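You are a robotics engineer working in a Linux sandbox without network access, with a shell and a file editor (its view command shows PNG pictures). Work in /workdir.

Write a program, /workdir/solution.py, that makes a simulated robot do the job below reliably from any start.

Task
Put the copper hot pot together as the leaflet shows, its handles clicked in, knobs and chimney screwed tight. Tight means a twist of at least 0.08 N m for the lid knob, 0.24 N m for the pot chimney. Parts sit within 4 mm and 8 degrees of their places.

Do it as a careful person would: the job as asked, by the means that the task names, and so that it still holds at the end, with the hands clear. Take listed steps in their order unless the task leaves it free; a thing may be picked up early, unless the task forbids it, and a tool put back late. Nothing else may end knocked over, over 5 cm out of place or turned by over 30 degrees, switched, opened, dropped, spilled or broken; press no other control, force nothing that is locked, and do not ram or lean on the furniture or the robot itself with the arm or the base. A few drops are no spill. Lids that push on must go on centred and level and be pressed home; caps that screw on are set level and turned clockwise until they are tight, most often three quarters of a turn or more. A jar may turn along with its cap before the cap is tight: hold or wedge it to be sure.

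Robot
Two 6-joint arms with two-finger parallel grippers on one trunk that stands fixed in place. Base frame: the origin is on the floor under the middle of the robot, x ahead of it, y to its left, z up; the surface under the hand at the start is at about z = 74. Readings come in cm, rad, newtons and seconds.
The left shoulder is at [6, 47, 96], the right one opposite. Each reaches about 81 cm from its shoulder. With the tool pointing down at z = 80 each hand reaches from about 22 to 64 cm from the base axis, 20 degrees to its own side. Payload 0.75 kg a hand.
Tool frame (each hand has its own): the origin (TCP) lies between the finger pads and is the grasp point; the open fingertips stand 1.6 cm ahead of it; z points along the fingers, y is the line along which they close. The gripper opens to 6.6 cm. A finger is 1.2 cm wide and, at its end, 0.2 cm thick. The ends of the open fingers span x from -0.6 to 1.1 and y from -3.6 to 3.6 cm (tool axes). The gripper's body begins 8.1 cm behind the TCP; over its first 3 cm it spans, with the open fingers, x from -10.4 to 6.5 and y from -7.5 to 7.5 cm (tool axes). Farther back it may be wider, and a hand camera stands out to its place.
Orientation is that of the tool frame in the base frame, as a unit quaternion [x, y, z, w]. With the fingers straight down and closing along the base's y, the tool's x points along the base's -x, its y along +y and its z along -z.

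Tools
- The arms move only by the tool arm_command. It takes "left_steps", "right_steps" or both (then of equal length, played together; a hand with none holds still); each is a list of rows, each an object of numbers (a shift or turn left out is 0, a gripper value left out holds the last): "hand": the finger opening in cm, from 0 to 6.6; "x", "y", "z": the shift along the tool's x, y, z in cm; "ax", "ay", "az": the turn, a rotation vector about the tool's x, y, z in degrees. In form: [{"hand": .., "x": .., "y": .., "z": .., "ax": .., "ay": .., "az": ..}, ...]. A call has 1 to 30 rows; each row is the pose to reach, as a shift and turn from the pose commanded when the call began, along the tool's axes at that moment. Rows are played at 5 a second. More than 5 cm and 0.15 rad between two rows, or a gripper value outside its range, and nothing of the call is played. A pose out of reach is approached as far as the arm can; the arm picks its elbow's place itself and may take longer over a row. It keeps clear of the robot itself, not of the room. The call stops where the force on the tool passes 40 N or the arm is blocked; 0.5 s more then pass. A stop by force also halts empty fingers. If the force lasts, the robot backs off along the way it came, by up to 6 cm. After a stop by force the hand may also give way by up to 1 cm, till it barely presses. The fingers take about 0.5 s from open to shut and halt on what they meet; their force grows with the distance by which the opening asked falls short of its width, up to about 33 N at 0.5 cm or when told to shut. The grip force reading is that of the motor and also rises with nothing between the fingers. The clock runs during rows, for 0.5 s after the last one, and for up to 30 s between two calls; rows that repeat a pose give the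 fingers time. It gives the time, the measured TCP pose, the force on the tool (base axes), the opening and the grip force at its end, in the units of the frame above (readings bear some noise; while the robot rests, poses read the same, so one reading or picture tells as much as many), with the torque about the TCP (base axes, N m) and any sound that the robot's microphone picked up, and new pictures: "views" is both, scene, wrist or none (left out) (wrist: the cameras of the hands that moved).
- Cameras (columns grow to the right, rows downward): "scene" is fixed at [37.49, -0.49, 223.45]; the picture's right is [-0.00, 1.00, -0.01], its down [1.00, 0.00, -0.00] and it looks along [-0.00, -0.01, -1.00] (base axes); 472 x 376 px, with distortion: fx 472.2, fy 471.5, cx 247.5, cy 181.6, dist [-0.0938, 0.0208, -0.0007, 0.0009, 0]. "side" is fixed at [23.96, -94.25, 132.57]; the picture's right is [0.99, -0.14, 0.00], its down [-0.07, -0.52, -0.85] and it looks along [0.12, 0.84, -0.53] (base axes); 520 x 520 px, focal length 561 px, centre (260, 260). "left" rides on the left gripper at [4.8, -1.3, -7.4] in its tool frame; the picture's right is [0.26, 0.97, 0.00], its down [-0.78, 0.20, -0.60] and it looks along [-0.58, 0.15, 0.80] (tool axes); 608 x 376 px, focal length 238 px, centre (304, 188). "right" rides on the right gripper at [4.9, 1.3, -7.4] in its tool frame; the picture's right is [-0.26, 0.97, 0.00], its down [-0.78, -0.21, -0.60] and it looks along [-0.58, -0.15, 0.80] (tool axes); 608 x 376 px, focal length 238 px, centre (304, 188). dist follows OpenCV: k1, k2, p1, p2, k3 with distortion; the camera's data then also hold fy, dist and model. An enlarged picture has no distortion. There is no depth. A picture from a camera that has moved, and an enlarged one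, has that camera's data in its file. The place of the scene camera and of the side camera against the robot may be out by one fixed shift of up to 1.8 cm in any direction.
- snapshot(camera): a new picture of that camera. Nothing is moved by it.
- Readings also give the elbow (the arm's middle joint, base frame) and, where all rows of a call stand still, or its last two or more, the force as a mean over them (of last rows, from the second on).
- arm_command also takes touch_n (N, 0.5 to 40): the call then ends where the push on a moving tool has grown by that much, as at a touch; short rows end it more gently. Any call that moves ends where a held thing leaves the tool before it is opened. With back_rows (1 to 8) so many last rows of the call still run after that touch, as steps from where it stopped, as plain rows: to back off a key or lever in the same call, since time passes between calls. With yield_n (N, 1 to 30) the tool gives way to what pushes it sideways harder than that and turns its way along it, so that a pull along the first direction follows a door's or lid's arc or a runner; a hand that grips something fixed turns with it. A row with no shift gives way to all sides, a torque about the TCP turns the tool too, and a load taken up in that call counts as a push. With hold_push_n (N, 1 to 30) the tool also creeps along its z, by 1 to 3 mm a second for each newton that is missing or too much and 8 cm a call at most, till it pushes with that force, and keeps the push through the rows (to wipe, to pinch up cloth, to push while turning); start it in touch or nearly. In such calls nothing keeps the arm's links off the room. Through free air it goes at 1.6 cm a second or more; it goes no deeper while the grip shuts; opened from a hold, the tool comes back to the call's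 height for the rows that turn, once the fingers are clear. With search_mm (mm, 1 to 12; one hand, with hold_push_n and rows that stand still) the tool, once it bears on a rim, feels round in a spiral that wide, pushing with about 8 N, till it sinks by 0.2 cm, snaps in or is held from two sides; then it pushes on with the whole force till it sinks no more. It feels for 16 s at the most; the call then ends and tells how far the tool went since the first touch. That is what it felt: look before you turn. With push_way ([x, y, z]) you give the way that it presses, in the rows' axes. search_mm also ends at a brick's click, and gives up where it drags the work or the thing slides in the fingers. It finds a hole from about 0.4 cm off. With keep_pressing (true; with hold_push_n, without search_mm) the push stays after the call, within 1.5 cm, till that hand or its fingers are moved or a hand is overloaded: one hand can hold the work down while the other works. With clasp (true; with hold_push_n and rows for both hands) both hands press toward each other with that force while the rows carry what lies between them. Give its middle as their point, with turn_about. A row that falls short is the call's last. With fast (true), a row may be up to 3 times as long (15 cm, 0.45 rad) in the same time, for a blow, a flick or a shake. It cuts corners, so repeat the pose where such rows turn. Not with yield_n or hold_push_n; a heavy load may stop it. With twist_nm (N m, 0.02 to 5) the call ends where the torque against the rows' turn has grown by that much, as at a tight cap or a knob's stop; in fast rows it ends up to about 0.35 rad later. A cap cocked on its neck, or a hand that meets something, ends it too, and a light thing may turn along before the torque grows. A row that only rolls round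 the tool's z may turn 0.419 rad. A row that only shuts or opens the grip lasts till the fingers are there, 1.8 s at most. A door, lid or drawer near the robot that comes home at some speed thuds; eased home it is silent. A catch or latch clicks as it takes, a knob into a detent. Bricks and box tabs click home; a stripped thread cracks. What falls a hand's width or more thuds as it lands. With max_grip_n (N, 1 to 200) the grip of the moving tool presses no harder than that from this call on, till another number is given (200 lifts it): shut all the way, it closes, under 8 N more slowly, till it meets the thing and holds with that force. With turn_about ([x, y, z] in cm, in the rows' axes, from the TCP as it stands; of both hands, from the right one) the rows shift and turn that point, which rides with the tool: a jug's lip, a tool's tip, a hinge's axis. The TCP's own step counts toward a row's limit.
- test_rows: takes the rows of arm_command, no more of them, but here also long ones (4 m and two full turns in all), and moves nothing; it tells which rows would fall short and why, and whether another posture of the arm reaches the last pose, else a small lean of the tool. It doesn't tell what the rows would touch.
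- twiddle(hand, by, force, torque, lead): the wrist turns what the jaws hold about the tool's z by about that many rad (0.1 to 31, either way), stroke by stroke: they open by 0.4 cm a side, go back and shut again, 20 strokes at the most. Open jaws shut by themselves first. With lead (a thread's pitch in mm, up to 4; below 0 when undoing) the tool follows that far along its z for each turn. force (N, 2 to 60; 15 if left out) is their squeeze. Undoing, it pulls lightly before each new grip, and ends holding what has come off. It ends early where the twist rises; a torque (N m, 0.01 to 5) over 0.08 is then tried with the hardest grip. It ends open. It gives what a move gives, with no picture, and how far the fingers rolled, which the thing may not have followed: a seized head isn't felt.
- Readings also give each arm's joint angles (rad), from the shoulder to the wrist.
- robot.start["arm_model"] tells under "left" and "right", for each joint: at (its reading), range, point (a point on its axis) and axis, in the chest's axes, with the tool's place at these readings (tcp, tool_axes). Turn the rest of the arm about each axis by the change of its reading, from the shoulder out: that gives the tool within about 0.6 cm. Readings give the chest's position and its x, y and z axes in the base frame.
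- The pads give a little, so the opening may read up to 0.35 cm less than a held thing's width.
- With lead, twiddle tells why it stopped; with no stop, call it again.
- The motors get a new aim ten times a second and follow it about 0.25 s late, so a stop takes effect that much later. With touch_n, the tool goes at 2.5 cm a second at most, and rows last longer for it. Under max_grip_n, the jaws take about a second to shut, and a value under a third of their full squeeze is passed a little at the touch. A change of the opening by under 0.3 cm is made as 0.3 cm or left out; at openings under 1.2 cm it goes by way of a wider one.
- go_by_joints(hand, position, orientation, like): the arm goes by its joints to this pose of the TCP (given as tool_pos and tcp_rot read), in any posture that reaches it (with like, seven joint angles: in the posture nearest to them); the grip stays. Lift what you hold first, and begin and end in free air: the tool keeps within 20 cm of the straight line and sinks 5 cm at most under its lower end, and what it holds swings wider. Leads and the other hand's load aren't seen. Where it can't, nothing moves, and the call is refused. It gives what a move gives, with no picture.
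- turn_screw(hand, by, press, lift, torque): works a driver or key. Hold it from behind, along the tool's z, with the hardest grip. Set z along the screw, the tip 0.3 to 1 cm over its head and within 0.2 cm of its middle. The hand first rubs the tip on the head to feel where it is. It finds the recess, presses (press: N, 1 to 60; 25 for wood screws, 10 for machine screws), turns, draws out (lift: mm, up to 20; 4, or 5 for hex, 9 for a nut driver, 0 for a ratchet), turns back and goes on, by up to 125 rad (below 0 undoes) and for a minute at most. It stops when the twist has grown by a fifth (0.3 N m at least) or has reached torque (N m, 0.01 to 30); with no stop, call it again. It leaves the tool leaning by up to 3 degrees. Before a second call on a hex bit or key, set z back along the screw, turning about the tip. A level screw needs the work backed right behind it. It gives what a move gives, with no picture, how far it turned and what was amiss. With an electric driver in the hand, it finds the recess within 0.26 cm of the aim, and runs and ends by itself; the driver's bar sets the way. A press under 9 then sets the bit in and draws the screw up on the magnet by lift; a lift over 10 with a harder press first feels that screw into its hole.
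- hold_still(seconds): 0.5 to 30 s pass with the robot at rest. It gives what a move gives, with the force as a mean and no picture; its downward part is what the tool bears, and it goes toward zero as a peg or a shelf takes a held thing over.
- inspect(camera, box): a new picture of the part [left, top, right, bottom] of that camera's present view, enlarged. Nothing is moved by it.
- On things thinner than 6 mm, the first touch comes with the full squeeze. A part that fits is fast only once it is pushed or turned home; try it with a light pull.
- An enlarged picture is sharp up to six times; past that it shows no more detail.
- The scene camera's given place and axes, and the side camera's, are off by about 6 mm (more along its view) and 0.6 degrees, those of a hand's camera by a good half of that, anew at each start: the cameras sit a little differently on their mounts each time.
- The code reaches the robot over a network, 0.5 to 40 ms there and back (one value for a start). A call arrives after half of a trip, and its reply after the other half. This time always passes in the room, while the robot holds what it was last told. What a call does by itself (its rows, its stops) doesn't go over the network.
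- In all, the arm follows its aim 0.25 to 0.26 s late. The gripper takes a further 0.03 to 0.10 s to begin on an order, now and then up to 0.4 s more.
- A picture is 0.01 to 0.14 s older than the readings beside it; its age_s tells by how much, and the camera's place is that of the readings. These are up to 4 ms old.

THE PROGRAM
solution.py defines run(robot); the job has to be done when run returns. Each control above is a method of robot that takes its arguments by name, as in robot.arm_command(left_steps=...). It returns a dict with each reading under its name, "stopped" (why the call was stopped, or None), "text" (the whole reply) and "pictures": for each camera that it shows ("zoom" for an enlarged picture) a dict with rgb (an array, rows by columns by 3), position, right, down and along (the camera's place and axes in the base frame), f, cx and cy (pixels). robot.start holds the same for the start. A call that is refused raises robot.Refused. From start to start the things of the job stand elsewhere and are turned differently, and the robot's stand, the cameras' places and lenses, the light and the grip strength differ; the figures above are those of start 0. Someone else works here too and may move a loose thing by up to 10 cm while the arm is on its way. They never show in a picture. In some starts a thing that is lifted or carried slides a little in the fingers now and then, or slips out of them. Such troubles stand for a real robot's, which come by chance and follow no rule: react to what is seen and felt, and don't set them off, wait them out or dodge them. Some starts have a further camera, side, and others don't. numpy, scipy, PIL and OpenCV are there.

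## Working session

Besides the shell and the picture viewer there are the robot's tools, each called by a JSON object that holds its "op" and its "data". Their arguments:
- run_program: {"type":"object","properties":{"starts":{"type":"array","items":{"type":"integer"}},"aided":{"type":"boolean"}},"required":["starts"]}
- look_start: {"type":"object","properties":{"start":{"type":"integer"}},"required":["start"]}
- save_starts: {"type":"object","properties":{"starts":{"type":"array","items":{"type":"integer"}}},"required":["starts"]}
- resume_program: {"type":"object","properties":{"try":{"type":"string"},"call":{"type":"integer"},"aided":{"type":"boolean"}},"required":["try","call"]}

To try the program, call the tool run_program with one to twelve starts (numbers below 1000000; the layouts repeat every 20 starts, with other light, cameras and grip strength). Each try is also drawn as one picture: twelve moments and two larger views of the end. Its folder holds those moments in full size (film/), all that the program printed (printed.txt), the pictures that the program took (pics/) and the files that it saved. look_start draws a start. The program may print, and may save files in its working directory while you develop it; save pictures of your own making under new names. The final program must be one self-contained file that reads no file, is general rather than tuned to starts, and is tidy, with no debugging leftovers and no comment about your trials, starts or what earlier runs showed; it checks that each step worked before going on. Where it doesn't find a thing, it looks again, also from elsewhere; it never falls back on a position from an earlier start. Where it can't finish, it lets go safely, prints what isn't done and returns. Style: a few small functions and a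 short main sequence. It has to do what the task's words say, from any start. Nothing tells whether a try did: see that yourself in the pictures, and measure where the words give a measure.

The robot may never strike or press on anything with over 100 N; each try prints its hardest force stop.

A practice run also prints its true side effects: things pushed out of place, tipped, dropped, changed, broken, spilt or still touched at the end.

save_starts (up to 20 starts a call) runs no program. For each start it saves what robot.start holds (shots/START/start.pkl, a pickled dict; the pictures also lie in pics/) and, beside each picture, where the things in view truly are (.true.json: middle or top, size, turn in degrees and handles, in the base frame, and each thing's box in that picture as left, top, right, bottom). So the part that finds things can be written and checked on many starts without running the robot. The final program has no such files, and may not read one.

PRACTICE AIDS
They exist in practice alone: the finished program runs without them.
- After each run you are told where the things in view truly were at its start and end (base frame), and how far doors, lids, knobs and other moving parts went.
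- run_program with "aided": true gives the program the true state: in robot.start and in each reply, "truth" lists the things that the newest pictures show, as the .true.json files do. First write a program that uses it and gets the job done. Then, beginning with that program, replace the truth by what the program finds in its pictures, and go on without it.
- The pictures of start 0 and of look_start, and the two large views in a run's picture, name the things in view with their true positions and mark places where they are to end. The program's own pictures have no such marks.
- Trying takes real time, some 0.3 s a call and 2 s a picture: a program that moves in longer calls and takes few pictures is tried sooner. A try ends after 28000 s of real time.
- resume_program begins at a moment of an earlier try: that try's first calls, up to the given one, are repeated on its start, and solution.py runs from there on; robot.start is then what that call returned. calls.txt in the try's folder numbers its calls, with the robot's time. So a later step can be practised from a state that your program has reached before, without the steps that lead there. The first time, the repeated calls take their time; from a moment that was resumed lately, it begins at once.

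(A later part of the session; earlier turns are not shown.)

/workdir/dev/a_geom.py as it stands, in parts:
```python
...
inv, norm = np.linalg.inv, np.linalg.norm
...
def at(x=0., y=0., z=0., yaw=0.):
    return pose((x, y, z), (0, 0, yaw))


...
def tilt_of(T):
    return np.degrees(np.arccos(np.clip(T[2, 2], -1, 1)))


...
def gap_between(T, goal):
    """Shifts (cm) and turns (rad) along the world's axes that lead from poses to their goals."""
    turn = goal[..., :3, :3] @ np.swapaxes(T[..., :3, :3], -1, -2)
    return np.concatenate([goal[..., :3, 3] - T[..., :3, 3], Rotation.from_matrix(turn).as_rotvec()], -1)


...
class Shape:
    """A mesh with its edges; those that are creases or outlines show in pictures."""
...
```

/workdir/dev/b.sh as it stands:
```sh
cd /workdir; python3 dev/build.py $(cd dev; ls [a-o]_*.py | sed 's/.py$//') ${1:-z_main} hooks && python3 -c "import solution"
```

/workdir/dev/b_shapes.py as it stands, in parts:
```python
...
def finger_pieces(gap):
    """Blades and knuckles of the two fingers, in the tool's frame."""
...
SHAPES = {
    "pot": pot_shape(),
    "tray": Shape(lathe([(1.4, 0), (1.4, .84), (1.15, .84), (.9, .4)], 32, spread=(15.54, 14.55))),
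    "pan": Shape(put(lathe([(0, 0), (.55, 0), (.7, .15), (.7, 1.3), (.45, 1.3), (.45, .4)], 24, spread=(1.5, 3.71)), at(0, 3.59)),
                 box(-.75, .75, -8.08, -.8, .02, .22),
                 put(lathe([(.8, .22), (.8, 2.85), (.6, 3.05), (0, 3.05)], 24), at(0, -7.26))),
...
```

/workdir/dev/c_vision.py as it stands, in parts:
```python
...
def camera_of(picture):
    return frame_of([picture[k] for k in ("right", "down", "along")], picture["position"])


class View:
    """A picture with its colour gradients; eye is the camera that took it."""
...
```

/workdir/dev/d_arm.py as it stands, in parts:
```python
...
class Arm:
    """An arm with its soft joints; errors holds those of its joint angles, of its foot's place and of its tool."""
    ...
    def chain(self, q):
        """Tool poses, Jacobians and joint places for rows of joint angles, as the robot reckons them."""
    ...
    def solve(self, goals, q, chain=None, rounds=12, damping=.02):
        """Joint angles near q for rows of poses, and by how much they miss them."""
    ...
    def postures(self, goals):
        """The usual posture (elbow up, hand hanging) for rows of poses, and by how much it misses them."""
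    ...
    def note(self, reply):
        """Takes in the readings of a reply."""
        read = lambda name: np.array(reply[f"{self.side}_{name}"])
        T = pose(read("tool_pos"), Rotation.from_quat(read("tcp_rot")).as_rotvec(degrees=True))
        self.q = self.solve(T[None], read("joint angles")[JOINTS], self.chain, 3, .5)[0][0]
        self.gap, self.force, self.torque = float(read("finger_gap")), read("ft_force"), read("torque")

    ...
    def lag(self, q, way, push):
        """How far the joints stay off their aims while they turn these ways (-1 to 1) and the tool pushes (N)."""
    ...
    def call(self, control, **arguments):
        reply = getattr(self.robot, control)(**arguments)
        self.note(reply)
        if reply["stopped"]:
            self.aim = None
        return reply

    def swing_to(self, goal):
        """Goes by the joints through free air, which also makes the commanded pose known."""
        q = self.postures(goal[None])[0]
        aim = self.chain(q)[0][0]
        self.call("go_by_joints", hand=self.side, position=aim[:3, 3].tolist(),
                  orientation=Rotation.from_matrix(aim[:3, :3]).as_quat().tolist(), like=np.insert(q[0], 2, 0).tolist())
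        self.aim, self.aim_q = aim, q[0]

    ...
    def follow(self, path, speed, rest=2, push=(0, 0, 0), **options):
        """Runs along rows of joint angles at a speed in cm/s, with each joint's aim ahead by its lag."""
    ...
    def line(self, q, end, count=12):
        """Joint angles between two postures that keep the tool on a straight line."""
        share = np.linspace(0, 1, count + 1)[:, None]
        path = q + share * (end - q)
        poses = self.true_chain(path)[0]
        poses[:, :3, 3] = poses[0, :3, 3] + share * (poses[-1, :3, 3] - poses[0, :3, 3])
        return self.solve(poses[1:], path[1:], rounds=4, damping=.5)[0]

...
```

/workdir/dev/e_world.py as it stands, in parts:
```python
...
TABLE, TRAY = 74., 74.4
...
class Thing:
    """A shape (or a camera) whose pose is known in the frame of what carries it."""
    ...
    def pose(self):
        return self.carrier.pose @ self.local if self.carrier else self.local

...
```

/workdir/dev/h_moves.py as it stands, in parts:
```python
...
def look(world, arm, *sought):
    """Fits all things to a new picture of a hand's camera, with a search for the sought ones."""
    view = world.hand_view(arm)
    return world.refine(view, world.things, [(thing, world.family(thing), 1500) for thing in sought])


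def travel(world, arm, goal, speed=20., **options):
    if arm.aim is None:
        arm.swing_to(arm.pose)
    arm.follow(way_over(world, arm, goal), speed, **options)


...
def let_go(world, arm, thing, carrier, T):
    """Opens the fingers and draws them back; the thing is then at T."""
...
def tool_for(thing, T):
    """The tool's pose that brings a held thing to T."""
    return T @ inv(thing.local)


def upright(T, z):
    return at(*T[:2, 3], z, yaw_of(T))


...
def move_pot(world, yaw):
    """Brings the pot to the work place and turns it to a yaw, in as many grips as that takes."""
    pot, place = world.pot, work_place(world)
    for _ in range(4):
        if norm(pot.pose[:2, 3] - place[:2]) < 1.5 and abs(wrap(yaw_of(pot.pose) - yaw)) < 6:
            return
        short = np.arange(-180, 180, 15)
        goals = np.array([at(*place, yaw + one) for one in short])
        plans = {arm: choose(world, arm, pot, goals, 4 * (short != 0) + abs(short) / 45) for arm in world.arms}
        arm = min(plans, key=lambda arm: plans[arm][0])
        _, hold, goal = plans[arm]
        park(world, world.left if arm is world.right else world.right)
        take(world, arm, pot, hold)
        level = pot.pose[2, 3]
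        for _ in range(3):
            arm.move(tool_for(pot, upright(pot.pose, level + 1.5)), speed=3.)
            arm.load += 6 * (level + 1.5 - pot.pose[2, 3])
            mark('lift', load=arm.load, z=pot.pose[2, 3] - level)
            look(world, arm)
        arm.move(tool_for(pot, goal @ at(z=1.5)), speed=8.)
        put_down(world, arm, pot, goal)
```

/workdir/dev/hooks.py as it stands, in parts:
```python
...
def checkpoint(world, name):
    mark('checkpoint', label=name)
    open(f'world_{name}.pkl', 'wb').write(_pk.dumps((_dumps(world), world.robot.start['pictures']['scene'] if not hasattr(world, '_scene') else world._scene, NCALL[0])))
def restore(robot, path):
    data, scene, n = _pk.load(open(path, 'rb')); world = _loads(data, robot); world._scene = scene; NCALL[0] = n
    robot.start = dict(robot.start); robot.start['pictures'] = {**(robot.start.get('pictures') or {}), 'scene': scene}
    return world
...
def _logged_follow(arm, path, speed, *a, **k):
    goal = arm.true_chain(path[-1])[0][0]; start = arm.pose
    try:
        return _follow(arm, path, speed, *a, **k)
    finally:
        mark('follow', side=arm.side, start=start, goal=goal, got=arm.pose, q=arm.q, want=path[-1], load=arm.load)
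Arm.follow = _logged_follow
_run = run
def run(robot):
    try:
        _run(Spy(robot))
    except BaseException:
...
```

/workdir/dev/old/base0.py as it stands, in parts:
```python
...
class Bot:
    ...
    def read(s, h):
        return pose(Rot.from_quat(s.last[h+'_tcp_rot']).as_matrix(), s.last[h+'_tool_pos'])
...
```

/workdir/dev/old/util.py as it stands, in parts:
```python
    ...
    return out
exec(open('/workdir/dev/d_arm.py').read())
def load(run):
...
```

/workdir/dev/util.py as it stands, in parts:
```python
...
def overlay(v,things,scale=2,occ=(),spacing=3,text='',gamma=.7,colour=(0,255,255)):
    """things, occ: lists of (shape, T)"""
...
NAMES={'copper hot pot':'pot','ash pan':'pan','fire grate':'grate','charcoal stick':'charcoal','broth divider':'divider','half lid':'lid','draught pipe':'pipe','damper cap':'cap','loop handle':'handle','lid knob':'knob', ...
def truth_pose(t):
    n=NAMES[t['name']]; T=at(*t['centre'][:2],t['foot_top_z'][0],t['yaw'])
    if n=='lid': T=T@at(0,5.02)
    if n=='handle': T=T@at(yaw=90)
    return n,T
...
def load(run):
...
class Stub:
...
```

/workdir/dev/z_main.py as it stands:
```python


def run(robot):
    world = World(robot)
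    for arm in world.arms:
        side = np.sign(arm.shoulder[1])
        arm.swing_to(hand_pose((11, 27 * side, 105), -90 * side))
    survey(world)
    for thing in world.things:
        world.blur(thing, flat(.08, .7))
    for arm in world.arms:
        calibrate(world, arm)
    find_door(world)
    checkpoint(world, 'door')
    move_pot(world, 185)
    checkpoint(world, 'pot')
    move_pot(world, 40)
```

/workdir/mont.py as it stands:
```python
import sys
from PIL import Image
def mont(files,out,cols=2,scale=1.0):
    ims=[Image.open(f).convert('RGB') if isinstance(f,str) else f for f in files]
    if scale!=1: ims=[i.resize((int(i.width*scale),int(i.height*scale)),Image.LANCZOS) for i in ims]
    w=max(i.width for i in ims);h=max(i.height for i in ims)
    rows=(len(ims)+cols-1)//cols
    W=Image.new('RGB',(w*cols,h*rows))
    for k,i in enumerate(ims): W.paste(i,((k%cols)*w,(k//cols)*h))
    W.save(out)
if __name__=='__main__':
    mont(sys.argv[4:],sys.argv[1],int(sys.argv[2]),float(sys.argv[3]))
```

```bash
cd /workdir; cat > dev/log.py <<'E'
"""python3 dev/log.py RUN first last : one line per call"""
import sys
sys.path.insert(0,'/workdir/dev')
from util import *
def f(a,n=2): return ' '.join(f'%.{n}f'%x for x in np.atleast_1d(a))
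def truths(r): return [truth_pose(t)+(t['tilt'],) for t in r.get('truth') or [] if t['name'] in NAMES]
def show(run,a=0,b=1e9,L=None):
    L=L or load(run); last=None
    for l in L[1:]:
        if l['name']!='mark': last=l
        if not a<=l['n']<=b: continue
        if l['name']!='mark':
            r=l['reply']; k=l['args']; side=k.get('hand') or ('left' if 'left_steps' in k else 'right')
            s=f"{l['n']} {'/'.join(w for w in l['who'] if w not in('follow','_logged_follow','play','call','picture','hand_view'))[-42:]}"
            if l['name'] in('snapshot','inspect'): print(s,k['camera'],end=' '); continue
            s+=f" t{r['t']:.0f} {side[0]} F {f(r[side+'_ft_force'],0)} Tz {r[side+'_torque'][2]:.2f} gap {r[side+'_finger_gap']:.2f}/{r[side+'_finger_force']:.0f}"
            if r['stopped']: s+=' STOP '+r['stopped'][:90]
            extra=[x for x in r['text'].splitlines() if not x.startswith(('t:','left_','right_','chest','truth')) and x.strip() and x!=r['stopped']]
            print('\n'+s,' | '.join(extra)[:200] if l['name']!='arm_command' or 'sound' in r['text'] or 'hear' in r['text'] else '',end=' ')
        elif l['tag']=='follow':
            print('z %.2f miss'%l['got'][2,3],f(10*gap_between(l['goal'],l['got'])[:3],1),end=' ')
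        elif l['tag']=='refine':
            if l['side']=='scene': continue
            k=l['side']=='right'; D=gap_between(l['arms0'][k],l['arms'][k]); s=' arm %.1fmm %.1fd'%(10*norm(D[:3]),np.degrees(norm(D[3:])))
            for (kind,T,c,ag),B in zip(l['things'],l['before']):
                if ag is not None and (kind=='pot' or c in('left','right') or norm(T[:2,3]-l['arms'][k][:2,3])<4.5 or kind in l['sought']) and kind!='tray':
                    s+=f' | {kind[:4]}{"*" if c in("left","right") else ""} {ag:.2f} d%.1f'%(10*norm((inv(l['arms0'][k])@B)[:3,3]-(inv(l['arms'][k])@T)[:3,3]))
                    tt=[(n,G,ti) for n,G,ti in truths(last['reply']) if n==kind]
                    if tt:
                        n,G,ti=min(tt,key=lambda o:norm(o[1][:3,3]-T[:3,3])); s+=' e(%s) tilt %.1f/%s'%(f(10*(T[:3,3]-G[:3,3]),0),tilt_of(T),ti)
            print(s,end=' ')
        else: print({k:(np.round(v,2).tolist() if isinstance(v,(float,np.ndarray)) else v) for k,v in l.items() if k not in('name','n')},end=' ')
    print()
if __name__=='__main__': show(sys.argv[1],*map(int,sys.argv[2:]))
E
cat > dev/see.py <<'E'
"""python3 dev/see.py RUN cols scale call... : pictures with the fitted outlines (-call: plain)"""
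import sys
sys.path.insert(0,'/workdir/dev')
from util import *
def view_of(L,n):
    l=[l for l in L if l['n']==n and l['name'] in('snapshot','inspect')][0]; p=list(l['reply']['pictures'].values())[0]
    m=[m for m in L if m['n']==n and m['tag']=='refine']; m=m[-1] if m else None
    return View(p,Thing('camera',m['camera'] if m else camera_of(p))),m
if __name__=='__main__':
    ims=[]; run=None
    for a in sys.argv[3:]:
        if '_' in a: run=a; L=load(run); continue
        crop=None
        if ':' in a: a,crop=a.split(':'); crop=list(map(int,crop.split(',')))
        n=int(a); v,m=view_of(L,abs(n)); sc=float(sys.argv[2]); th=[]
        if m and n>0:
            th=[(SHAPES[k],T) for k,T,c,ag in m['things']]
            if m['side']!='scene': k=int(m['side']=='right'); th.append((Shape(*finger_pieces(m['gaps'][k])),m['arms'][k]))
        im=overlay(v,th,sc,spacing=5,text=f'{run} {n}')
        ims.append(im.crop([int(c*sc) for c in crop]) if crop else im)
    mont(ims,'/workdir/pics/m.png',int(sys.argv[1]),1)
E
python3 dev/log.py 011_start0 7; python3 dev/log.py 011_start16 20; python3 dev/see.py 2 1.2 011_start0 22 24 011_start16 22 24 2>&1 | tail -3
```

```text
7 calibrate/travel t32 l F -8 8 -3 Tz 0.00 gap 6.60/0  z 96.34 miss -3.2 0.6 3.4 8 calibrate left  arm 0.0mm 0.0d  arm 4.9mm 4.1d | pot 0.75 d13.7 e(0 0 0) tilt 0.0/0 
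9 calibrate/travel t36 l F -3 2 0 Tz -0.01 gap 6.60/0  z 93.38 miss -1.0 0.4 3.8 10 calibrate left  arm 2.4mm 0.5d 
11 calibrate/travel t41 r F -8 1 -2 Tz 0.00 gap 6.60/0  z 96.27 miss -2.0 0.0 2.7 12 calibrate right  arm 0.0mm 0.0d  arm 5.8mm 2.0d | pot 0.66 d18.4 e(2 -1 0) tilt 0.0/0 | char 0.74 d12.1 e(4 -1 0) tilt 0.0/0 
13 calibrate/travel t45 r F -10 -2 -2 Tz -0.01 gap 6.60/0  z 93.43 miss -1.1 -0.2 4.3 14 calibrate right  arm 1.1mm 0.2d 
15 find_door/park/travel t52 l F 1 -2 -5 Tz 0.01 gap 6.60/0  z 104.71 miss 0.9 -0.8 -2.9 
16 find_door/travel t55 r F -4 -11 -1 Tz -0.06 gap 6.60/0  z 88.58 miss 1.7 0.1 5.7 17 find_door right  arm 3.7mm 0.2d | pot 0.61 d3.7 e(2 1 -0) tilt 0.0/0 {'tag': 'checkpoint', 'label': 'door'} 
18 move_pot/take/travel t58 r F -13 -12 -2 Tz -0.02 gap 6.60/0  z 94.01 miss -3.2 1.1 10.2 19 move_pot/take/look right  arm 0.7mm 0.2d | pot 0.69 d0.6 e(2 1 -0) tilt 0.0/0 
20 move_pot/take/reach/move t61 r F -1 0 4 Tz -0.01 gap 6.60/0  z 91.18 miss -0.4 -0.0 -0.0 21 move_pot/take/look right  arm 0.4mm 0.0d | pot 0.69 d0.4 e(2 1 -0) tilt 0.0/0 
22 move_pot/take/reach/move t62 r F -12 -12 -2 Tz 0.01 gap 6.60/0  z 91.30 miss 0.4 0.1 1.2 
23 move_pot/take/reach/move t63 r F 2 2 4 Tz -0.07 gap 6.60/0  z 88.92 miss -0.8 -0.7 -0.8 
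24 move_pot/take/grip t65 r F 0 -1 6 Tz 0.15 gap 5.97/33  
25 move_pot/move t67 r F -8 -6 -19 Tz 0.00 gap 5.97/33  z 89.14 miss -3.6 -3.6 -12.7 {'tag': 'lift', 'load': 7.63, 'z': 0.23} 26 move_pot/look right  arm 0.1mm 0.1d | pot* 0.69 d2.0 e(1 -1 2) tilt 1.0/1 
27 move_pot/move t69 r F 24 24 -11 Tz 0.06 gap 5.97/33  z 88.89 miss 0.5 -0.2 -15.5 {'tag': 'lift', 'load': 16.94, 'z': -0.05} 28 move_pot/look right  arm 0.1mm 0.0d | pot* 0.58 d0.3 e(0 -2 -1) tilt 1.3/0 
29 move_pot/move t70 r F -4 -2 -4 Tz -0.01 gap 5.97/33 STOP stopped in row 4 (right hand): the force on the tool passed its limit at 40 N (the reading  z 88.91 miss 3.1 2.8 -15.3 

20 move_pot/take/reach/move t60 r F -14 -10 1 Tz 0.08 gap 6.60/0  z 90.72 miss -0.4 1.4 -0.5 21 move_pot/take/look right  arm 0.1mm 0.0d | pot 0.59 d0.3 e(-1 2 -0) tilt 0.0/0 
22 move_pot/take/reach/move t61 r F -7 -5 -3 Tz -0.09 gap 6.60/0  z 90.69 miss 0.8 -0.4 -0.8 
23 move_pot/take/reach/move t63 r F -14 -11 1 Tz 0.10 gap 6.60/0  z 88.94 miss -0.9 0.3 -1.0 
24 move_pot/take/grip t65 r F -10 -8 4 Tz -0.03 gap 6.19/28  
25 move_pot/move t66 r F -2 0 -15 Tz -0.03 gap 6.19/28  z 89.11 miss -2.3 -1.5 -13.1 {'tag': 'lift', 'load': 7.94, 'z': 0.18} 26 move_pot/look right  arm 0.1mm 0.1d | pot* 0.46 d2.2 e(-3 -0 2) tilt 0.4/1 
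27 move_pot/move t68 r F -2 -1 -20 Tz -0.12 gap 6.19/28  z 89.09 miss 2.7 -1.5 -13.7 {'tag': 'lift', 'load': 16.21, 'z': 0.12} 28 move_pot/look right  arm 0.0mm 0.0d | pot* 0.45 d0.3 e(-3 0 1) tilt 0.7/0 
29 move_pot/move t70 r F 20 15 -23 Tz 0.03 gap 6.19/28  z 89.31 miss 5.8 2.1 -11.7 {'tag': 'lift', 'load': 23.21, 'z': 0.33} 30 move_pot/look right  arm 0.1mm 0.0d | pot* 0.40 d0.2 e(-1 2 2) tilt 0.7/1 
31 move_pot/move t72 r F -6 -6 -2 Tz -0.01 gap 0.00/20 STOP stopped in row 5 (right hand): the held thing left the tool; the commanded pose is now the  z 94.72 miss 103.0 19.8 42.0 
    l=[l for l in L if l['n']==n and l['name'] in('snapshot','inspect')][0]; p=list(l['reply']['pictures'].values())[0]
      ~~~~~~~~~~~~~~~~~~~~~~~~~~~~~~~~~~~~~~~~~~~~~~~~~~~~~~~~~~~~~~~~~~^^^
IndexError: list index out of range
```

```bash
cd /workdir; cat > /tmp/j.py <<'E'
import sys
sys.path.insert(0,'dev')
from util import *
def aims(run,side):
    L=load(run); a=Arm(Stub(L[0]['reply']),side); aim=None; out=[]
    for l in L[1:]:
        if l['name']=='go_by_joints' and l['args']['hand']==side:
            aim=pose(l['args']['position'],Rotation.from_quat(l['args']['orientation']).as_rotvec(degrees=True))
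        elif l['name']=='arm_command' and side+'_steps' in l['args']:
            r=l['args'][side+'_steps'][-1]; aim=aim@pose([r[k] for k in 'xyz'],[r['a'+k] for k in 'xyz'])
            a.note(l['reply']); qa=a.solve(aim[None],a.q,a.chain)[0][0]; T,J,_=a.chain(a.q)
            tau=J[0,:3].T@a.force/100+J[0,3:].T@a.torque
            out.append((l['n'],a.q,qa,tau,a.lag(a.q[None],0,(0,0,0))[0],T[0],aim,a.force,a.torque))
            if l['reply']['stopped']: aim=T[0]
    return out
if __name__=='__main__':
  for run,side in (('011_start0','right'),('011_start16','right'),('011_start10','left'),('011_start3','right')):
    for n,q,qa,tau,sag,T,aim,F,M in aims(run,side):
        if n>=20: print(n,'q',q[1:5],'err-sag',((q-qa-sag)*1000).round(0),'tau',tau.round(1),'d',(aim-T)[:3,3].round(1),'F',F)
E
python3 /tmp/j.py; python3 - <<'E'
import sys
sys.path.insert(0,'/workdir/dev')
from util import *
L=load('011_start0')
print([l for l in L if l['n']==29 and l['name']!='mark'][0]['reply']['text'][:1500])
E
```

```text
20 q [0.62 1.14 0.01 1.27] err-sag [  4. -24.  -1.  -2.  -3.   8.] tau [ 0.5 -1.7 -0.7  0.1  0.3  0. ] d [ 0.2 -0.   0.3] F [-1.4  0.   3.7]
22 q [0.63 1.13 0.01 1.28] err-sag [  1. -21.   3.  -0.   1.   5.] tau [ 0.   1.6  4.8 -0.   3.2 -0. ] d [0.3 0.2 0.6] F [-12.3 -12.2  -1.9]
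23 q [0.65 1.17 0.01 1.21] err-sag [ -1. -26.   4.   1.  -6.  -1.] tau [-0.2 -2.3 -1.8 -0.  -0.4  0.1] d [0.1 0.2 0.4] F [2.  1.7 4.3]
24 q [0.65 1.16 0.01 1.21] err-sag [ -1. -25.   3.  -1.  -5.  -0.] tau [-0.5 -3.3 -1.7  0.5  0.1 -0.1] d [0.1 0.2 0.4] F [ 0.5 -1.2  6.3]
25 q [0.66 1.15 0.01 1.26] err-sag [ 3. 35. 23. -3. -3.  7.] tau [ 0.5 10.7  8.3  0.2  2.   0. ] d [0.8 0.6 4.3] F [ -7.5  -6.1 -19.1]
27 q [0.65 1.17 0.01 1.25] err-sag [-1. 70. -6.  0.  6. -1.] tau [-0.   4.1 -5.5  0.1 -6.3 -0. ] d [0.4 0.4 5.2] F [ 24.4  24.1 -11.4]
29 q [0.64 1.18 0.01 1.24] err-sag [-3. 95. -5.  4.  5. -5.] tau [0.6 2.3 2.3 0.2 0.8 0. ] d [0.4 0.5 6.6] F [-4.  -2.4 -4. ]
20 q [0.69 1.19 0.42 0.7 ] err-sag [ -1. -21.   7.   0.  -2.  -2.] tau [ 1.3  0.5  4.1 -0.2  3.  -0.1] d [0.3 0.3 1.1] F [-14.3 -10.1   0.9]
22 q [0.69 1.19 0.42 0.7 ] err-sag [ 1. -7.  3.  3.  1. -7.] tau [ 0.4  2.   2.9 -0.3  1.4 -0. ] d [0.4 0.1 1.8] F [-6.7 -4.9 -2.8]
23 q [0.75 1.13 0.41 0.69] err-sag [ -1. -24.  14.  -0.  -4.  -7.] tau [ 0.9  0.7  4.2 -0.2  3.   0. ] d [0.3 0.4 1.1] F [-14.  -10.8   1.2]
24 q [0.75 1.13 0.4  0.69] err-sag [ -3. -20.   7.  -1.  -1.  -5.] tau [ 0.4 -1.6  1.7 -0.2  1.8 -0. ] d [0.2 0.4 1.2] F [-9.7 -7.8  4.2]
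25 q [0.75 1.11 0.38 0.73] err-sag [  6.  38.  14. -13.  -4.   1.] tau [ 0.7  9.2  5.8 -0.6  1.4 -0.1] d [0.8 0.3 5.2] F [ -1.7   0.  -14.6]
27 q [0.75 1.11 0.37 0.73] err-sag [  1.  67.  12. -12.  10.  -2.] tau [ 0.3 13.   8.3 -0.9  2.1  0.1] d [0.8 0.6 7.2] F [ -1.8  -0.8 -20.2]
29 q [0.75 1.11 0.37 0.71] err-sag [  5.  91.   9. -23.   9.  11.] tau [-0.9 13.4  3.2 -0.7 -1.7 -0. ] d [0.7 0.4 8.7] F [ 19.8  15.4 -23.2]
31 q [ 0.67  1.01 -0.01  1.01] err-sag [ -331.    41.  -145.   677.  -355. -1486.] tau [ 0.1  1.   2.1 -0.   1.3 -0. ] d [-9.5 -1.7  1.9] F [-5.7 -5.5 -1.9]
20 q [ 0.68  1.15 -0.11  0.78] err-sag [  2. -27.  16.  -1.  -1.  -1.] tau [-0.5  1.3  4.6  0.1  3.3  0. ] d [ 0.5 -0.3  1. ] F [-11.7  12.4   0. ]
22 q [ 0.68  1.14 -0.11  0.78] err-sag [  3. -24.   9.  -1.  -6.  -3.] tau [ 0.1  0.2  2.8  0.1  2.  -0. ] d [ 0.3 -0.1  0.8] F [-9.3  8.7  0.5]
23 q [ 0.74  1.09 -0.1   0.76] err-sag [  3. -24.   7.   0.  -5.   2.] tau [ 0.6 -0.9  1.4  0.1  1.5 -0. ] d [ 0.4 -0.1  0.9] F [-7.3  5.8  2.6]
24 q [ 0.74  1.09 -0.11  0.77] err-sag [ -1. -21.  -2.   2.  -5.   3.] tau [-0.5 -0.2  0.9 -0.   0.7  0. ] d [ 0.1 -0.1  0.7] F [-3.5  4.5  0.6]
25 q [ 0.75  1.08 -0.11  0.77] err-sag [ -1. -20.  -4.   1.  -1.   3.] tau [-0.6 -2.2 -0.7  0.3  0.2  0. ] d [ 0.1 -0.1  0.7] F [-0.8  2.7  3.9]
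26 q [ 0.74  1.08 -0.1   0.81] err-sag [ 0. 37. 21.  4. -3.  4.] tau [-0.1 10.6  7.5  0.3  2.2  0. ] d [ 0.7 -0.6  5.3] F [ -4.3   4.3 -16.8]
28 q [ 0.75  1.06 -0.1   0.83] err-sag [-2. 65. 14.  7. 14. -4.] tau [-0.3 13.1  8.5  0.2  2.3 -0. ] d [ 0.7 -0.7  7.1] F [ -1.7   2.3 -20.6]
30 q [ 0.74  1.03 -0.1   0.82] err-sag [-0. 68. 17.  1. 13.  6.] tau [-0.9 14.2  9.7  0.2  2.9  0.1] d [ 0.6 -0.6  7.5] F [ -2.9   4.7 -22.1]
32 q [ 0.74  1.1  -0.14  0.77] err-sag [-298.  222. -236.  181.   25. -357.] tau [-0.3  4.7  6.5 -0.1  3.4 -0. ] d [-15.2  -6.2   7.2] F [-12.4  13.3  -6. ]
20 q [0.66 1.13 0.09 0.9 ] err-sag [ -3. -23.   3.   4.   8.  -0.] tau [-0.5  0.5  3.3 -0.2  2.6  0.1] d [0.2 0.4 0.8] F [-8.6 -9.9  0.7]
22 q [0.66 1.14 0.09 0.9 ] err-sag [-0. 20. -2. -0.  3. -1.] tau [-0.5 -0.1 -4.8 -0.1 -3.6 -0. ] d [0.2 0.3 3.2] F [16.1 15.3 -1.1]
23 q [0.71 1.12 0.08 0.87] err-sag [ -2. -29.  15.  -4.  -1.  -2.] tau [ 0.4  0.7  4.1 -0.1  3.2 -0. ] d [0.3 0.5 0.8] F [-11.8 -11.4   1.2]
24 q [0.72 1.11 0.09 0.88] err-sag [  1. -23.   5.  -1.   1.  -7.] tau [ 0.9  0.8  3.2  0.   2.2 -0.1] d [0.3 0.2 0.8] F [-10.3  -8.7  -0.3]
25 q [0.72 1.11 0.09 0.88] err-sag [  3. -23.   4.  -2.   1.  -5.] tau [ 0.9 -0.3  2.1 -0.2  1.6 -0.1] d [0.4 0.1 0.8] F [-9.1 -7.   1. ]
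26 q [0.71 1.09 0.09 0.92] err-sag [ 2. 35. 22. -1.  3. -2.] tau [ 0.6 11.3  9.7 -0.2  3.6 -0.1] d [0.8 0.6 5. ] F [-10.5  -9.4 -17.5]
28 q [0.72 1.09 0.08 0.93] err-sag [-4. 67.  3.  1.  9. -8.] tau [-0.3  7.3 -1.4 -0.3 -3.8 -0.1] d [0.4 0.7 6.3] F [ 19.7  19.4 -14.7]
30 q [0.71 1.1  0.07 0.91] err-sag [  3.  88.  12. -12.  13.   6.] tau [-0.1 13.9  6.  -0.4 -0.4 -0.1] d [0.7 0.7 8.1] F [  7.9   7.7 -24.3]
32 q [ 0.71  1.09 -0.03  0.96] err-sag [ -342.   188.  -163.   448.  -311. -1700.] tau [-1.1  3.6  6.1 -0.1  3.8  0.1] d [-13.    0.3   7.4] F [-10.9 -13.9  -3.7]
t: 70.1
left_tool_pos: [10.28, 26.91, 104.97]
left_tcp_rot: [0.685, 0.729, -0.014, -0.003]
left_ft_force: [-1.2, 1.7, -2.3]
left_torque: [-0.22, -0.15, -0.02]
left_finger_gap: 6.6
left_finger_force: 0.1
left_joint angles: [1.333, -0.518, 0.0, 2.091, 0.028, 1.559, -0.176]
left_elbow: [3.7, 56.4, 124.99]
right_tool_pos: [43.78, -9.21, 88.93]
right_tcp_rot: [-0.394, 0.918, 0.021, 0.035]
right_ft_force: [-4.0, -2.4, -4.0]
right_torque: [0.12, -0.1, -0.01]
right_finger_gap: 5.97
right_finger_force: 33.0
right_joint angles: [0.78, 0.646, 0.0, 1.18, 0.012, 1.237, -0.035]
right_elbow: [22.19, -30.91, 116.39]
right joints allow a turn about the tool's z of: [2.967, -2.967]
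chest position: [0.01, 0.03, 95.99]
chest axes: [[1.0, 0.0, -0.0001], [0.0, 1.0, 0.0], [0.0001, 0.0, 1.0]]
stops so far: 1, the hardest at 40 N
stopped in row 4 (right hand): the force on the tool passed its limit at 40 N (the readings are from after the stop); the commanded pose is now the measured one
```

View /workdir/runs/011_start0/film.png

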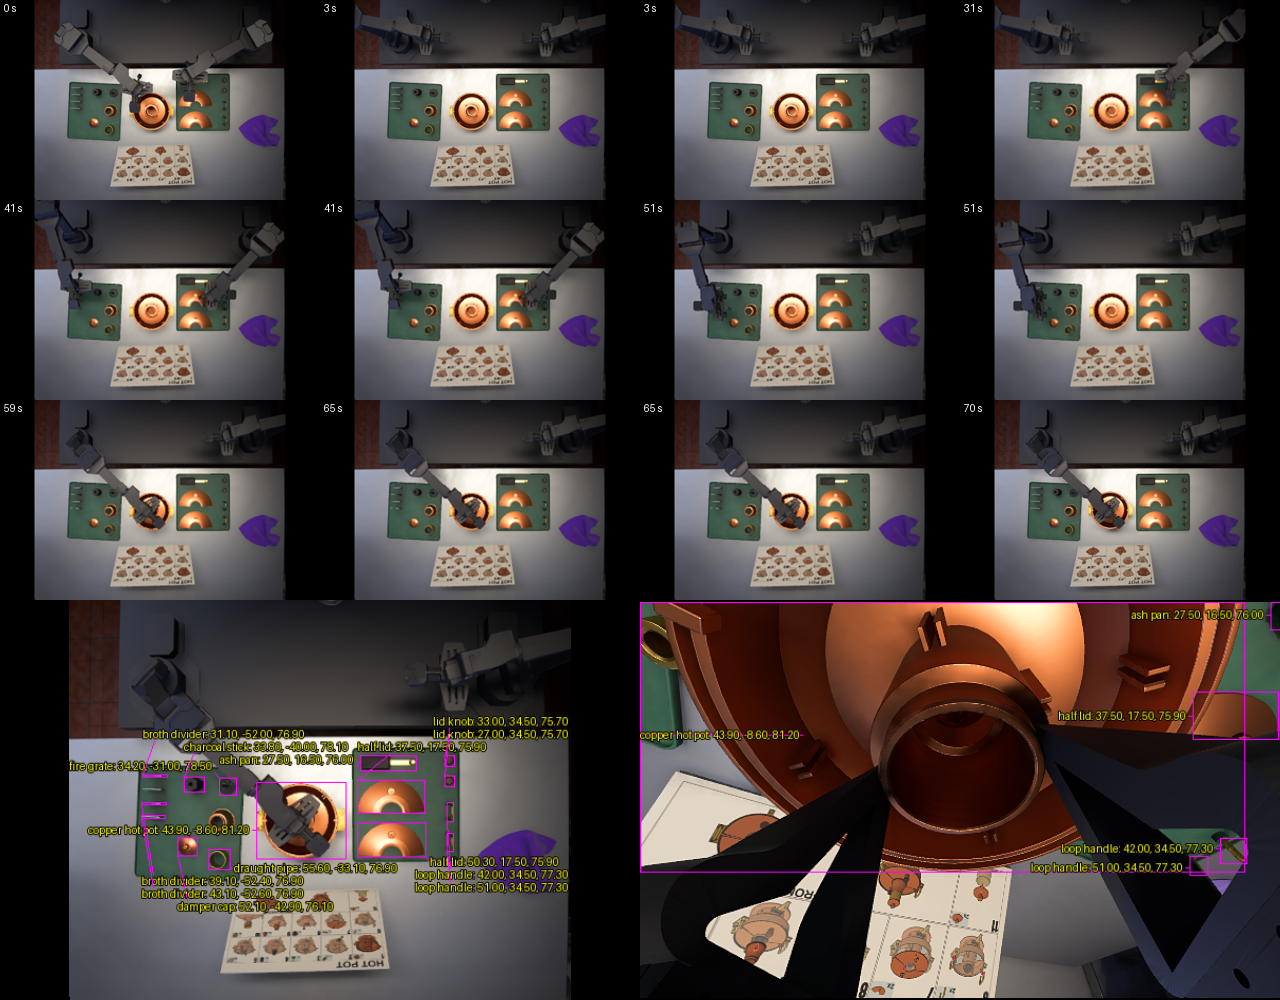

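```bash
cd /workdir
python3 - <<'E'
s=open('/workdir/dev/d_arm.py').read()
s=s.replace('''        if reply["stopped"]:
            self.aim = None
''','''        if reply["stopped"]:
            self.aim, self.aim_q = self.chain(self.q)[0][0], self.q
''')
open('/workdir/dev/d_arm.py','w').write(s)
s=open('/workdir/dev/h_moves.py').read()
a=s.index("        level = pot.pose[2, 3]"); 
s=s[:a]+'''        start = arm.pose
        end = at(z=pot.pose[2, 3] - TABLE) @ tool_for(pot, goal)
        path = arm.line(arm.q, arm.postures(end[None])[0][0], 24)
        way = (end - start)[:3, 3]
        for part in np.split(path, 3):
            arm.follow(part, 4., push=way / max(norm(way), 3) * 3 + (0, 0, 2))
            look(world, arm)
        let_go(world, arm, pot, None, upright(pot.pose, TABLE))
        look(world, arm, pot)
'''
s=s.replace('''    if arm.aim is None:
        arm.swing_to(arm.pose)
''','')
open('/workdir/dev/h_moves.py','w').write(s)
s=open('/workdir/dev/z_main.py').read()
open('/workdir/dev/z_res.py','w').write('''

def run(robot):
    world = restore(robot, RESUME(robot))
    move_pot(world, 185)
    checkpoint(world, 'pot')
    move_pot(world, 40)
''')
E
bash dev/b.sh; python3 dev/fake.py 0 16
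```

```text
0 r:pot/8 r:pot/0 t 68 calls 30 cpu 1
16 r:pot/38 r:pot/15 t 69 calls 30 cpu 1
```

{"op": "run_program", "data": {"starts": [0,10,16], "aided": true}}

```text
start 0: the program ran to its end; ended at 97 s after 53 calls; force stops 0; side effects: none; picture: runs/012_start0/film.png
truly, at the start (base frame, cm): copper hot pot middle [44.5, -8.0, 81.2], turned -90.0 degrees; ash pan middle [27.5, 16.5, 76.0], turned -180.0 degrees; fire grate middle [34.2, -31.0, 78.5], turned -93.0 degrees; charcoal stick middle [33.8, -40.0, 78.1], turned -93.0 degrees; broth divider middle [31.1, -52.0, 76.9], turned -93.0 degrees; broth divider middle [35.1, -52.2, 76.9], turned -93.0 degrees; broth divider middle [39.1, -52.4, 76.9], turned -93.0 degrees; broth divider middle [43.1, -52.6, 76.9], turned -93.0 degrees; half lid middle [37.5, 17.5, 75.9], turned -90.0 degrees; half lid middle [50.3, 17.5, 75.9], turned -90.0 degrees; draught pipe middle [55.6, -33.1, 76.9], turned -93.0 degrees; damper cap middle [52.1, -42.9, 76.1], turned -93.0 degrees; loop handle middle [42.0, 34.5, 77.3], turned -90.0 degrees; loop handle middle [51.0, 34.5, 77.3], turned -90.0 degrees; lid knob middle [27.0, 34.5, 75.7], turned -90.0 degrees; lid knob middle [33.0, 34.5, 75.7], turned -90.0 degrees
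truly, at the end (base frame, cm): copper hot pot middle [31.0, -6.3, 81.2], turned 64.0 degrees; ash pan middle [27.5, 16.5, 76.0], turned -180.0 degrees; fire grate middle [34.2, -31.0, 78.5], turned -93.0 degrees; charcoal stick middle [33.8, -40.0, 78.1], turned -93.0 degrees; broth divider middle [31.1, -52.0, 76.9], turned -93.0 degrees; broth divider middle [35.1, -52.2, 76.9], turned -93.0 degrees; broth divider middle [39.1, -52.4, 76.9], turned -93.0 degrees; broth divider middle [43.1, -52.6, 76.9], turned -93.0 degrees; half lid middle [37.5, 17.5, 75.9], turned -90.0 degrees; half lid middle [50.3, 17.5, 75.9], turned -90.0 degrees; draught pipe middle [55.6, -33.1, 76.9], turned -93.0 degrees; damper cap middle [52.1, -42.9, 76.1], turned -93.0 degrees; loop handle middle [42.0, 34.5, 77.3], turned -90.0 degrees; loop handle middle [51.0, 34.5, 77.3], turned -90.0 degrees; lid knob middle [27.0, 34.5, 75.7], turned -90.0 degrees; lid knob middle [33.0, 34.5, 75.7], turned -90.0 degrees

start 10: the program ran to its end; ended at 100 s after 54 calls; force stops 0; side effects: none; picture: runs/012_start10/film.png
truly, at the start (base frame, cm): copper hot pot middle [52.7, 2.3, 81.2], turned -172.0 degrees; ash pan middle [32.5, 26.5, 76.0], turned -180.0 degrees; fire grate middle [37.6, -21.8, 78.5], turned -90.0 degrees; charcoal stick middle [37.7, -30.8, 78.1], turned -90.0 degrees; broth divider middle [35.8, -43.0, 76.9], turned -90.0 degrees; broth divider middle [39.8, -42.9, 76.9], turned -90.0 degrees; broth divider middle [43.8, -42.9, 76.9], turned -90.0 degrees; broth divider middle [47.8, -42.9, 76.9], turned -90.0 degrees; half lid middle [42.4, 27.5, 75.9], turned -90.0 degrees; half lid middle [55.2, 27.5, 75.9], turned -90.0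 degrees; draught pipe middle [59.1, -22.7, 76.9], turned -90.0 degrees; damper cap middle [56.2, -32.7, 76.1], turned -90.0 degrees; loop handle middle [47.0, 44.5, 77.3], turned -90.0 degrees; loop handle middle [56.0, 44.5, 77.3], turned -90.0 degrees; lid knob middle [32.0, 44.5, 75.7], turned -90.0 degrees; lid knob middle [38.0, 44.5, 75.7], turned -90.0 degrees
truly, at the end (base frame, cm): copper hot pot middle [34.7, -4.4, 81.2], turned 57.0 degrees; ash pan middle [32.5, 26.5, 76.0], turned -180.0 degrees; fire grate middle [37.6, -21.8, 78.5], turned -90.0 degrees; charcoal stick middle [37.7, -30.8, 78.1], turned -90.0 degrees; broth divider middle [35.8, -43.0, 76.9], turned -90.0 degrees; broth divider middle [39.8, -42.9, 76.9], turned -90.0 degrees; broth divider middle [43.8, -42.9, 76.9], turned -90.0 degrees; broth divider middle [47.8, -42.9, 76.9], turned -90.0 degrees; half lid middle [42.4, 27.5, 75.9], turned -90.0 degrees; half lid middle [55.2, 27.5, 75.9], turned -90.0 degrees; draught pipe middle [59.1, -22.7, 76.9], turned -90.0 degrees; damper cap middle [56.2, -32.7, 76.1], turned -90.0 degrees; loop handle middle [47.0, 44.5, 77.3], turned -90.0 degrees; loop handle middle [56.0, 44.5, 77.3], turned -90.0 degrees; lid knob middle [32.0, 44.5, 75.7], turned -90.0 degrees; lid knob middle [38.0, 44.5, 75.7], turned -90.0 degrees

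start 16: the program ran to its end; ended at 121 s after 73 calls; force stops 0; side effects: none; picture: runs/012_start16/film.png
truly, at the start (base frame, cm): copper hot pot middle [54.5, -3.0, 81.2], turned -90.0 degrees; ash pan middle [36.5, 20.4, 76.0], turned 5.0 degrees; fire grate middle [38.6, -23.2, 78.5], turned -87.0 degrees; charcoal stick middle [39.0, -32.2, 78.1], turned -87.0 degrees; broth divider middle [37.6, -44.4, 76.9], turned -87.0 degrees; broth divider middle [41.6, -44.2, 76.9], turned -87.0 degrees; broth divider middle [45.6, -44.0, 76.9], turned -87.0 degrees; broth divider middle [49.6, -43.8, 76.9], turned -87.0 degrees; half lid middle [45.8, 23.4, 75.9], turned -89.0 degrees; half lid middle [58.6, 23.5, 75.9], turned -89.0 degrees; draught pipe middle [60.1, -23.2, 76.9], turned -87.0 degrees; damper cap middle [57.6, -33.3, 76.1], turned -87.0 degrees; loop handle middle [50.2, 40.4, 77.3], turned -89.0 degrees; loop handle middle [59.2, 40.5, 77.3], turned -89.0 degrees; lid knob middle [35.1, 40.2, 75.7], turned -89.0 degrees; lid knob middle [41.1, 40.3, 75.7], turned -89.0 degrees
truly, at the end (base frame, cm): copper hot pot middle [40.7, -5.4, 81.2], turned 64.0 degrees; ash pan middle [36.5, 20.4, 76.0], turned 5.0 degrees; fire grate middle [38.6, -23.2, 78.5], turned -87.0 degrees; charcoal stick middle [39.0, -32.2, 78.1], turned -87.0 degrees; broth divider middle [37.6, -44.4, 76.9], turned -87.0 degrees; broth divider middle [41.6, -44.2, 76.9], turned -87.0 degrees; broth divider middle [45.6, -44.0, 76.9], turned -87.0 degrees; broth divider middle [49.6, -43.8, 76.9], turned -87.0 degrees; half lid middle [45.8, 23.4, 75.9], turned -89.0 degrees; half lid middle [58.6, 23.5, 75.9], turned -89.0 degrees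; draught pipe middle [60.1, -23.2, 76.9], turned -87.0 degrees; damper cap middle [57.6, -33.3, 76.1], turned -87.0 degrees; loop handle middle [50.2, 40.4, 77.3], turned -89.0 degrees; loop handle middle [59.2, 40.5, 77.3], turned -89.0 degrees; lid knob middle [35.1, 40.2, 75.7], turned -89.0 degrees; lid knob middle [41.1, 40.3, 75.7], turned -89.0 degrees
```

```bash
cd /workdir; python3 dev/log.py 012_start0 23 | cut -c1-230; python3 dev/log.py 012_start16 22 45 | cut -c1-230
```

```text
23 move_pot/take/reach/move t58 r F 2 1 4 Tz -0.09 gap 6.60/0  z 88.97 miss -0.4 -0.8 -0.3 
24 move_pot/take/grip t60 r F 9 7 12 Tz 0.04 gap 5.97/33  
25 move_pot t62 r F 16 6 -2 Tz 0.01 gap 5.97/33  z 88.95 miss -2.7 -0.6 0.3 26 move_pot/look right  arm 0.3mm 0.1d | pot* 0.55 d2.4 e(-3 -1 -1) tilt 2.1/0 
27 move_pot t64 r F 8 -4 -5 Tz -0.14 gap 5.97/33  z 89.10 miss -2.9 -2.2 2.0 28 move_pot/look right  arm 0.3mm 0.1d | pot* 0.51 d0.2 e(-3 0 2) tilt 1.9/1 
29 move_pot t67 r F 11 6 -1 Tz 0.03 gap 5.97/33  z 89.06 miss -3.2 -1.9 1.7 30 move_pot/look right  arm 0.2mm 0.0d | pot* 0.60 d0.1 e(3 -1 1) tilt 1.1/1 
31 move_pot/let_go t68 r F 0 0 -8 Tz 0.01 gap 5.97/33  
32 move_pot/let_go/grip t70 r F -3 -6 -2 Tz 0.05 gap 6.60/0  
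33 move_pot/let_go/move t71 r F 4 5 -4 Tz 0.07 gap 6.60/0  z 93.06 miss 0.3 0.4 0.6 
34 move_pot/let_go/grip t72 r F 3 5 -6 Tz 0.03 gap 6.60/0  35 move_pot/look right  arm 1.6mm 0.0d | pot 0.68 d2.0 e(3 -0 -0) tilt 0.2/0 {'tag': 'checkpoint', 'label': 'pot'} 
36 move_pot/take/travel t77 r F 4 7 1 Tz -0.02 gap 6.60/0  z 92.72 miss 0.4 0.2 -2.5 37 move_pot/take/look right  arm 0.3mm 0.1d | pot 0.72 d0.4 e(3 -0 -0) tilt 0.2/0 
38 move_pot/take/reach/move t79 r F 0 2 4 Tz -0.02 gap 6.60/0  z 91.24 miss 0.3 -0.4 0.6 39 move_pot/take/look right  arm 0.2mm 0.0d | pot 0.71 d0.2 e(3 0 -0) tilt 0.2/0 
40 move_pot/take/reach/move t80 r F 0 0 3 Tz -0.06 gap 6.60/0  z 91.14 miss 0.8 0.4 -0.4 
41 move_pot/take/reach/move t82 r F 1 1 4 Tz 0.02 gap 6.60/0  z 89.05 miss -0.2 -0.2 0.6 
42 move_pot/take/grip t84 r F 1 -1 7 Tz 0.06 gap 6.17/33  
43 move_pot t86 r F -7 -11 -0 Tz 0.58 gap 6.02/33  z 89.00 miss -2.6 2.9 -0.2 44 move_pot/look right  arm 0.1mm 0.1d | pot* 0.62 d1.5 e(4 -0 -0) tilt 0.2/0 
45 move_pot t89 r F -9 -13 -4 Tz 0.43 gap 6.07/33  z 89.00 miss -1.8 2.4 -0.3 46 move_pot/look right  arm 0.2mm 0.1d | pot* 0.60 d0.1 e(4 -0 -1) tilt 0.2/0 
47 move_pot t92 r F -3 -7 2 Tz 0.72 gap 6.07/33  z 88.96 miss -1.9 1.3 -0.6 48 move_pot/look right  arm 0.1mm 0.1d | pot* 0.60 d0.1 e(4 0 -1) tilt 0.1/0 
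49 move_pot/let_go t93 r F -0 0 -1 Tz 0.01 gap 6.07/33  
50 move_pot/let_go/grip t94 r F 1 1 0 Tz -0.01 gap 6.60/0  
51 move_pot/let_go/move t96 r F 2 1 -7 Tz 0.07 gap 6.60/0  z 92.91 miss 0.5 -0.5 -0.7 
52 move_pot/let_go/grip t97 r F 2 3 -6 Tz 0.03 gap 6.60/0  53 move_pot/look right  arm 0.4mm 0.1d | pot 0.67 d0.9 e(4 -0 -0) tilt 0.2/0 

22 move_pot/take/reach/move t56 r F 10 9 0 Tz 0.14 gap 6.60/0  z 90.79 miss 1.1 0.0 0.1 
23 move_pot/take/reach/move t58 r F -14 -12 2 Tz 0.06 gap 6.60/0  z 88.96 miss -0.3 0.3 -0.8 
24 move_pot/take/grip t60 r F -3 -1 5 Tz -0.06 gap 6.19/28  
25 move_pot t62 r F -4 -10 -12 Tz -0.07 gap 6.03/28  z 89.26 miss -4.7 2.4 2.8 26 move_pot/look right  arm 0.1mm 0.1d | pot* 0.11 d0.5 e(-48 -18 9) tilt 18.4/0 
27 move_pot t65 r F 10 2 -4 Tz -0.02 gap 5.98/27  z 89.58 miss -0.5 0.6 6.2 28 move_pot/look right  arm 0.4mm 0.1d | pot* 0.09 d0.2 e(-55 -7 15) tilt 18.7/4 
29 move_pot t68 r F 5 5 -9 Tz 0.19 gap 5.98/26  z 89.04 miss -14.7 7.4 0.6 30 move_pot/look right  arm 0.2mm 0.1d | pot* 0.29 d0.1 e(-12 7 1) tilt 1.3/0 
31 move_pot/let_go t69 r F 1 2 -2 Tz -0.27 gap 5.98/26  
32 move_pot/let_go/grip t70 r F 0 0 -0 Tz 0.05 gap 6.60/0  
33 move_pot/let_go/move t72 r F -1 0 -7 Tz 0.13 gap 6.60/0  z 92.01 miss -1.4 0.9 -2.5 
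34 move_pot/let_go/grip t73 r F 1 1 -6 Tz 0.16 gap 6.60/0  35 move_pot/look right  arm 8.9mm 0.2d | pot 0.53 d10.3 e(-11 6 -0) tilt 0.3/0 
36 move_pot/take/travel t77 r F 12 16 1 Tz -0.02 gap 6.60/0  z 92.35 miss -0.2 2.5 -6.5 37 move_pot/take/look right  arm 1.0mm 0.2d | pot 0.58 d1.3 e(-11 6 -0) tilt 0.3/0 
38 move_pot/take/reach/move t79 r F 1 2 4 Tz -0.04 gap 6.60/0  z 91.32 miss 1.8 0.7 1.0 39 move_pot/take/look right  arm 0.1mm 0.0d | pot 0.53 d0.2 e(-11 6 -0) tilt 0.3/0 
40 move_pot/take/reach/move t80 r F 11 13 -2 Tz 0.01 gap 6.60/0  z 91.11 miss 0.5 0.6 -1.0 
41 move_pot/take/reach/move t82 r F 2 2 5 Tz 0.00 gap 6.60/0  z 88.99 miss 0.2 2.4 -0.5 
42 move_pot/take/reach/move t83 r F 9 12 -2 Tz 0.02 gap 6.60/0  z 88.74 miss 0.5 1.1 -3.0 
43 move_pot/take/reach/move t84 r F 7 8 -4 Tz 0.00 gap 6.60/0  z 88.76 miss -0.4 0.5 -2.8 
44 move_pot/take/grip t86 r F 13 15 -0 Tz -0.02 gap 6.19/28  
45 move_pot t88 r F -19 -10 1 Tz -0.01 gap 6.19/28  z 88.81 miss -3.3 2.7 0.7 
```

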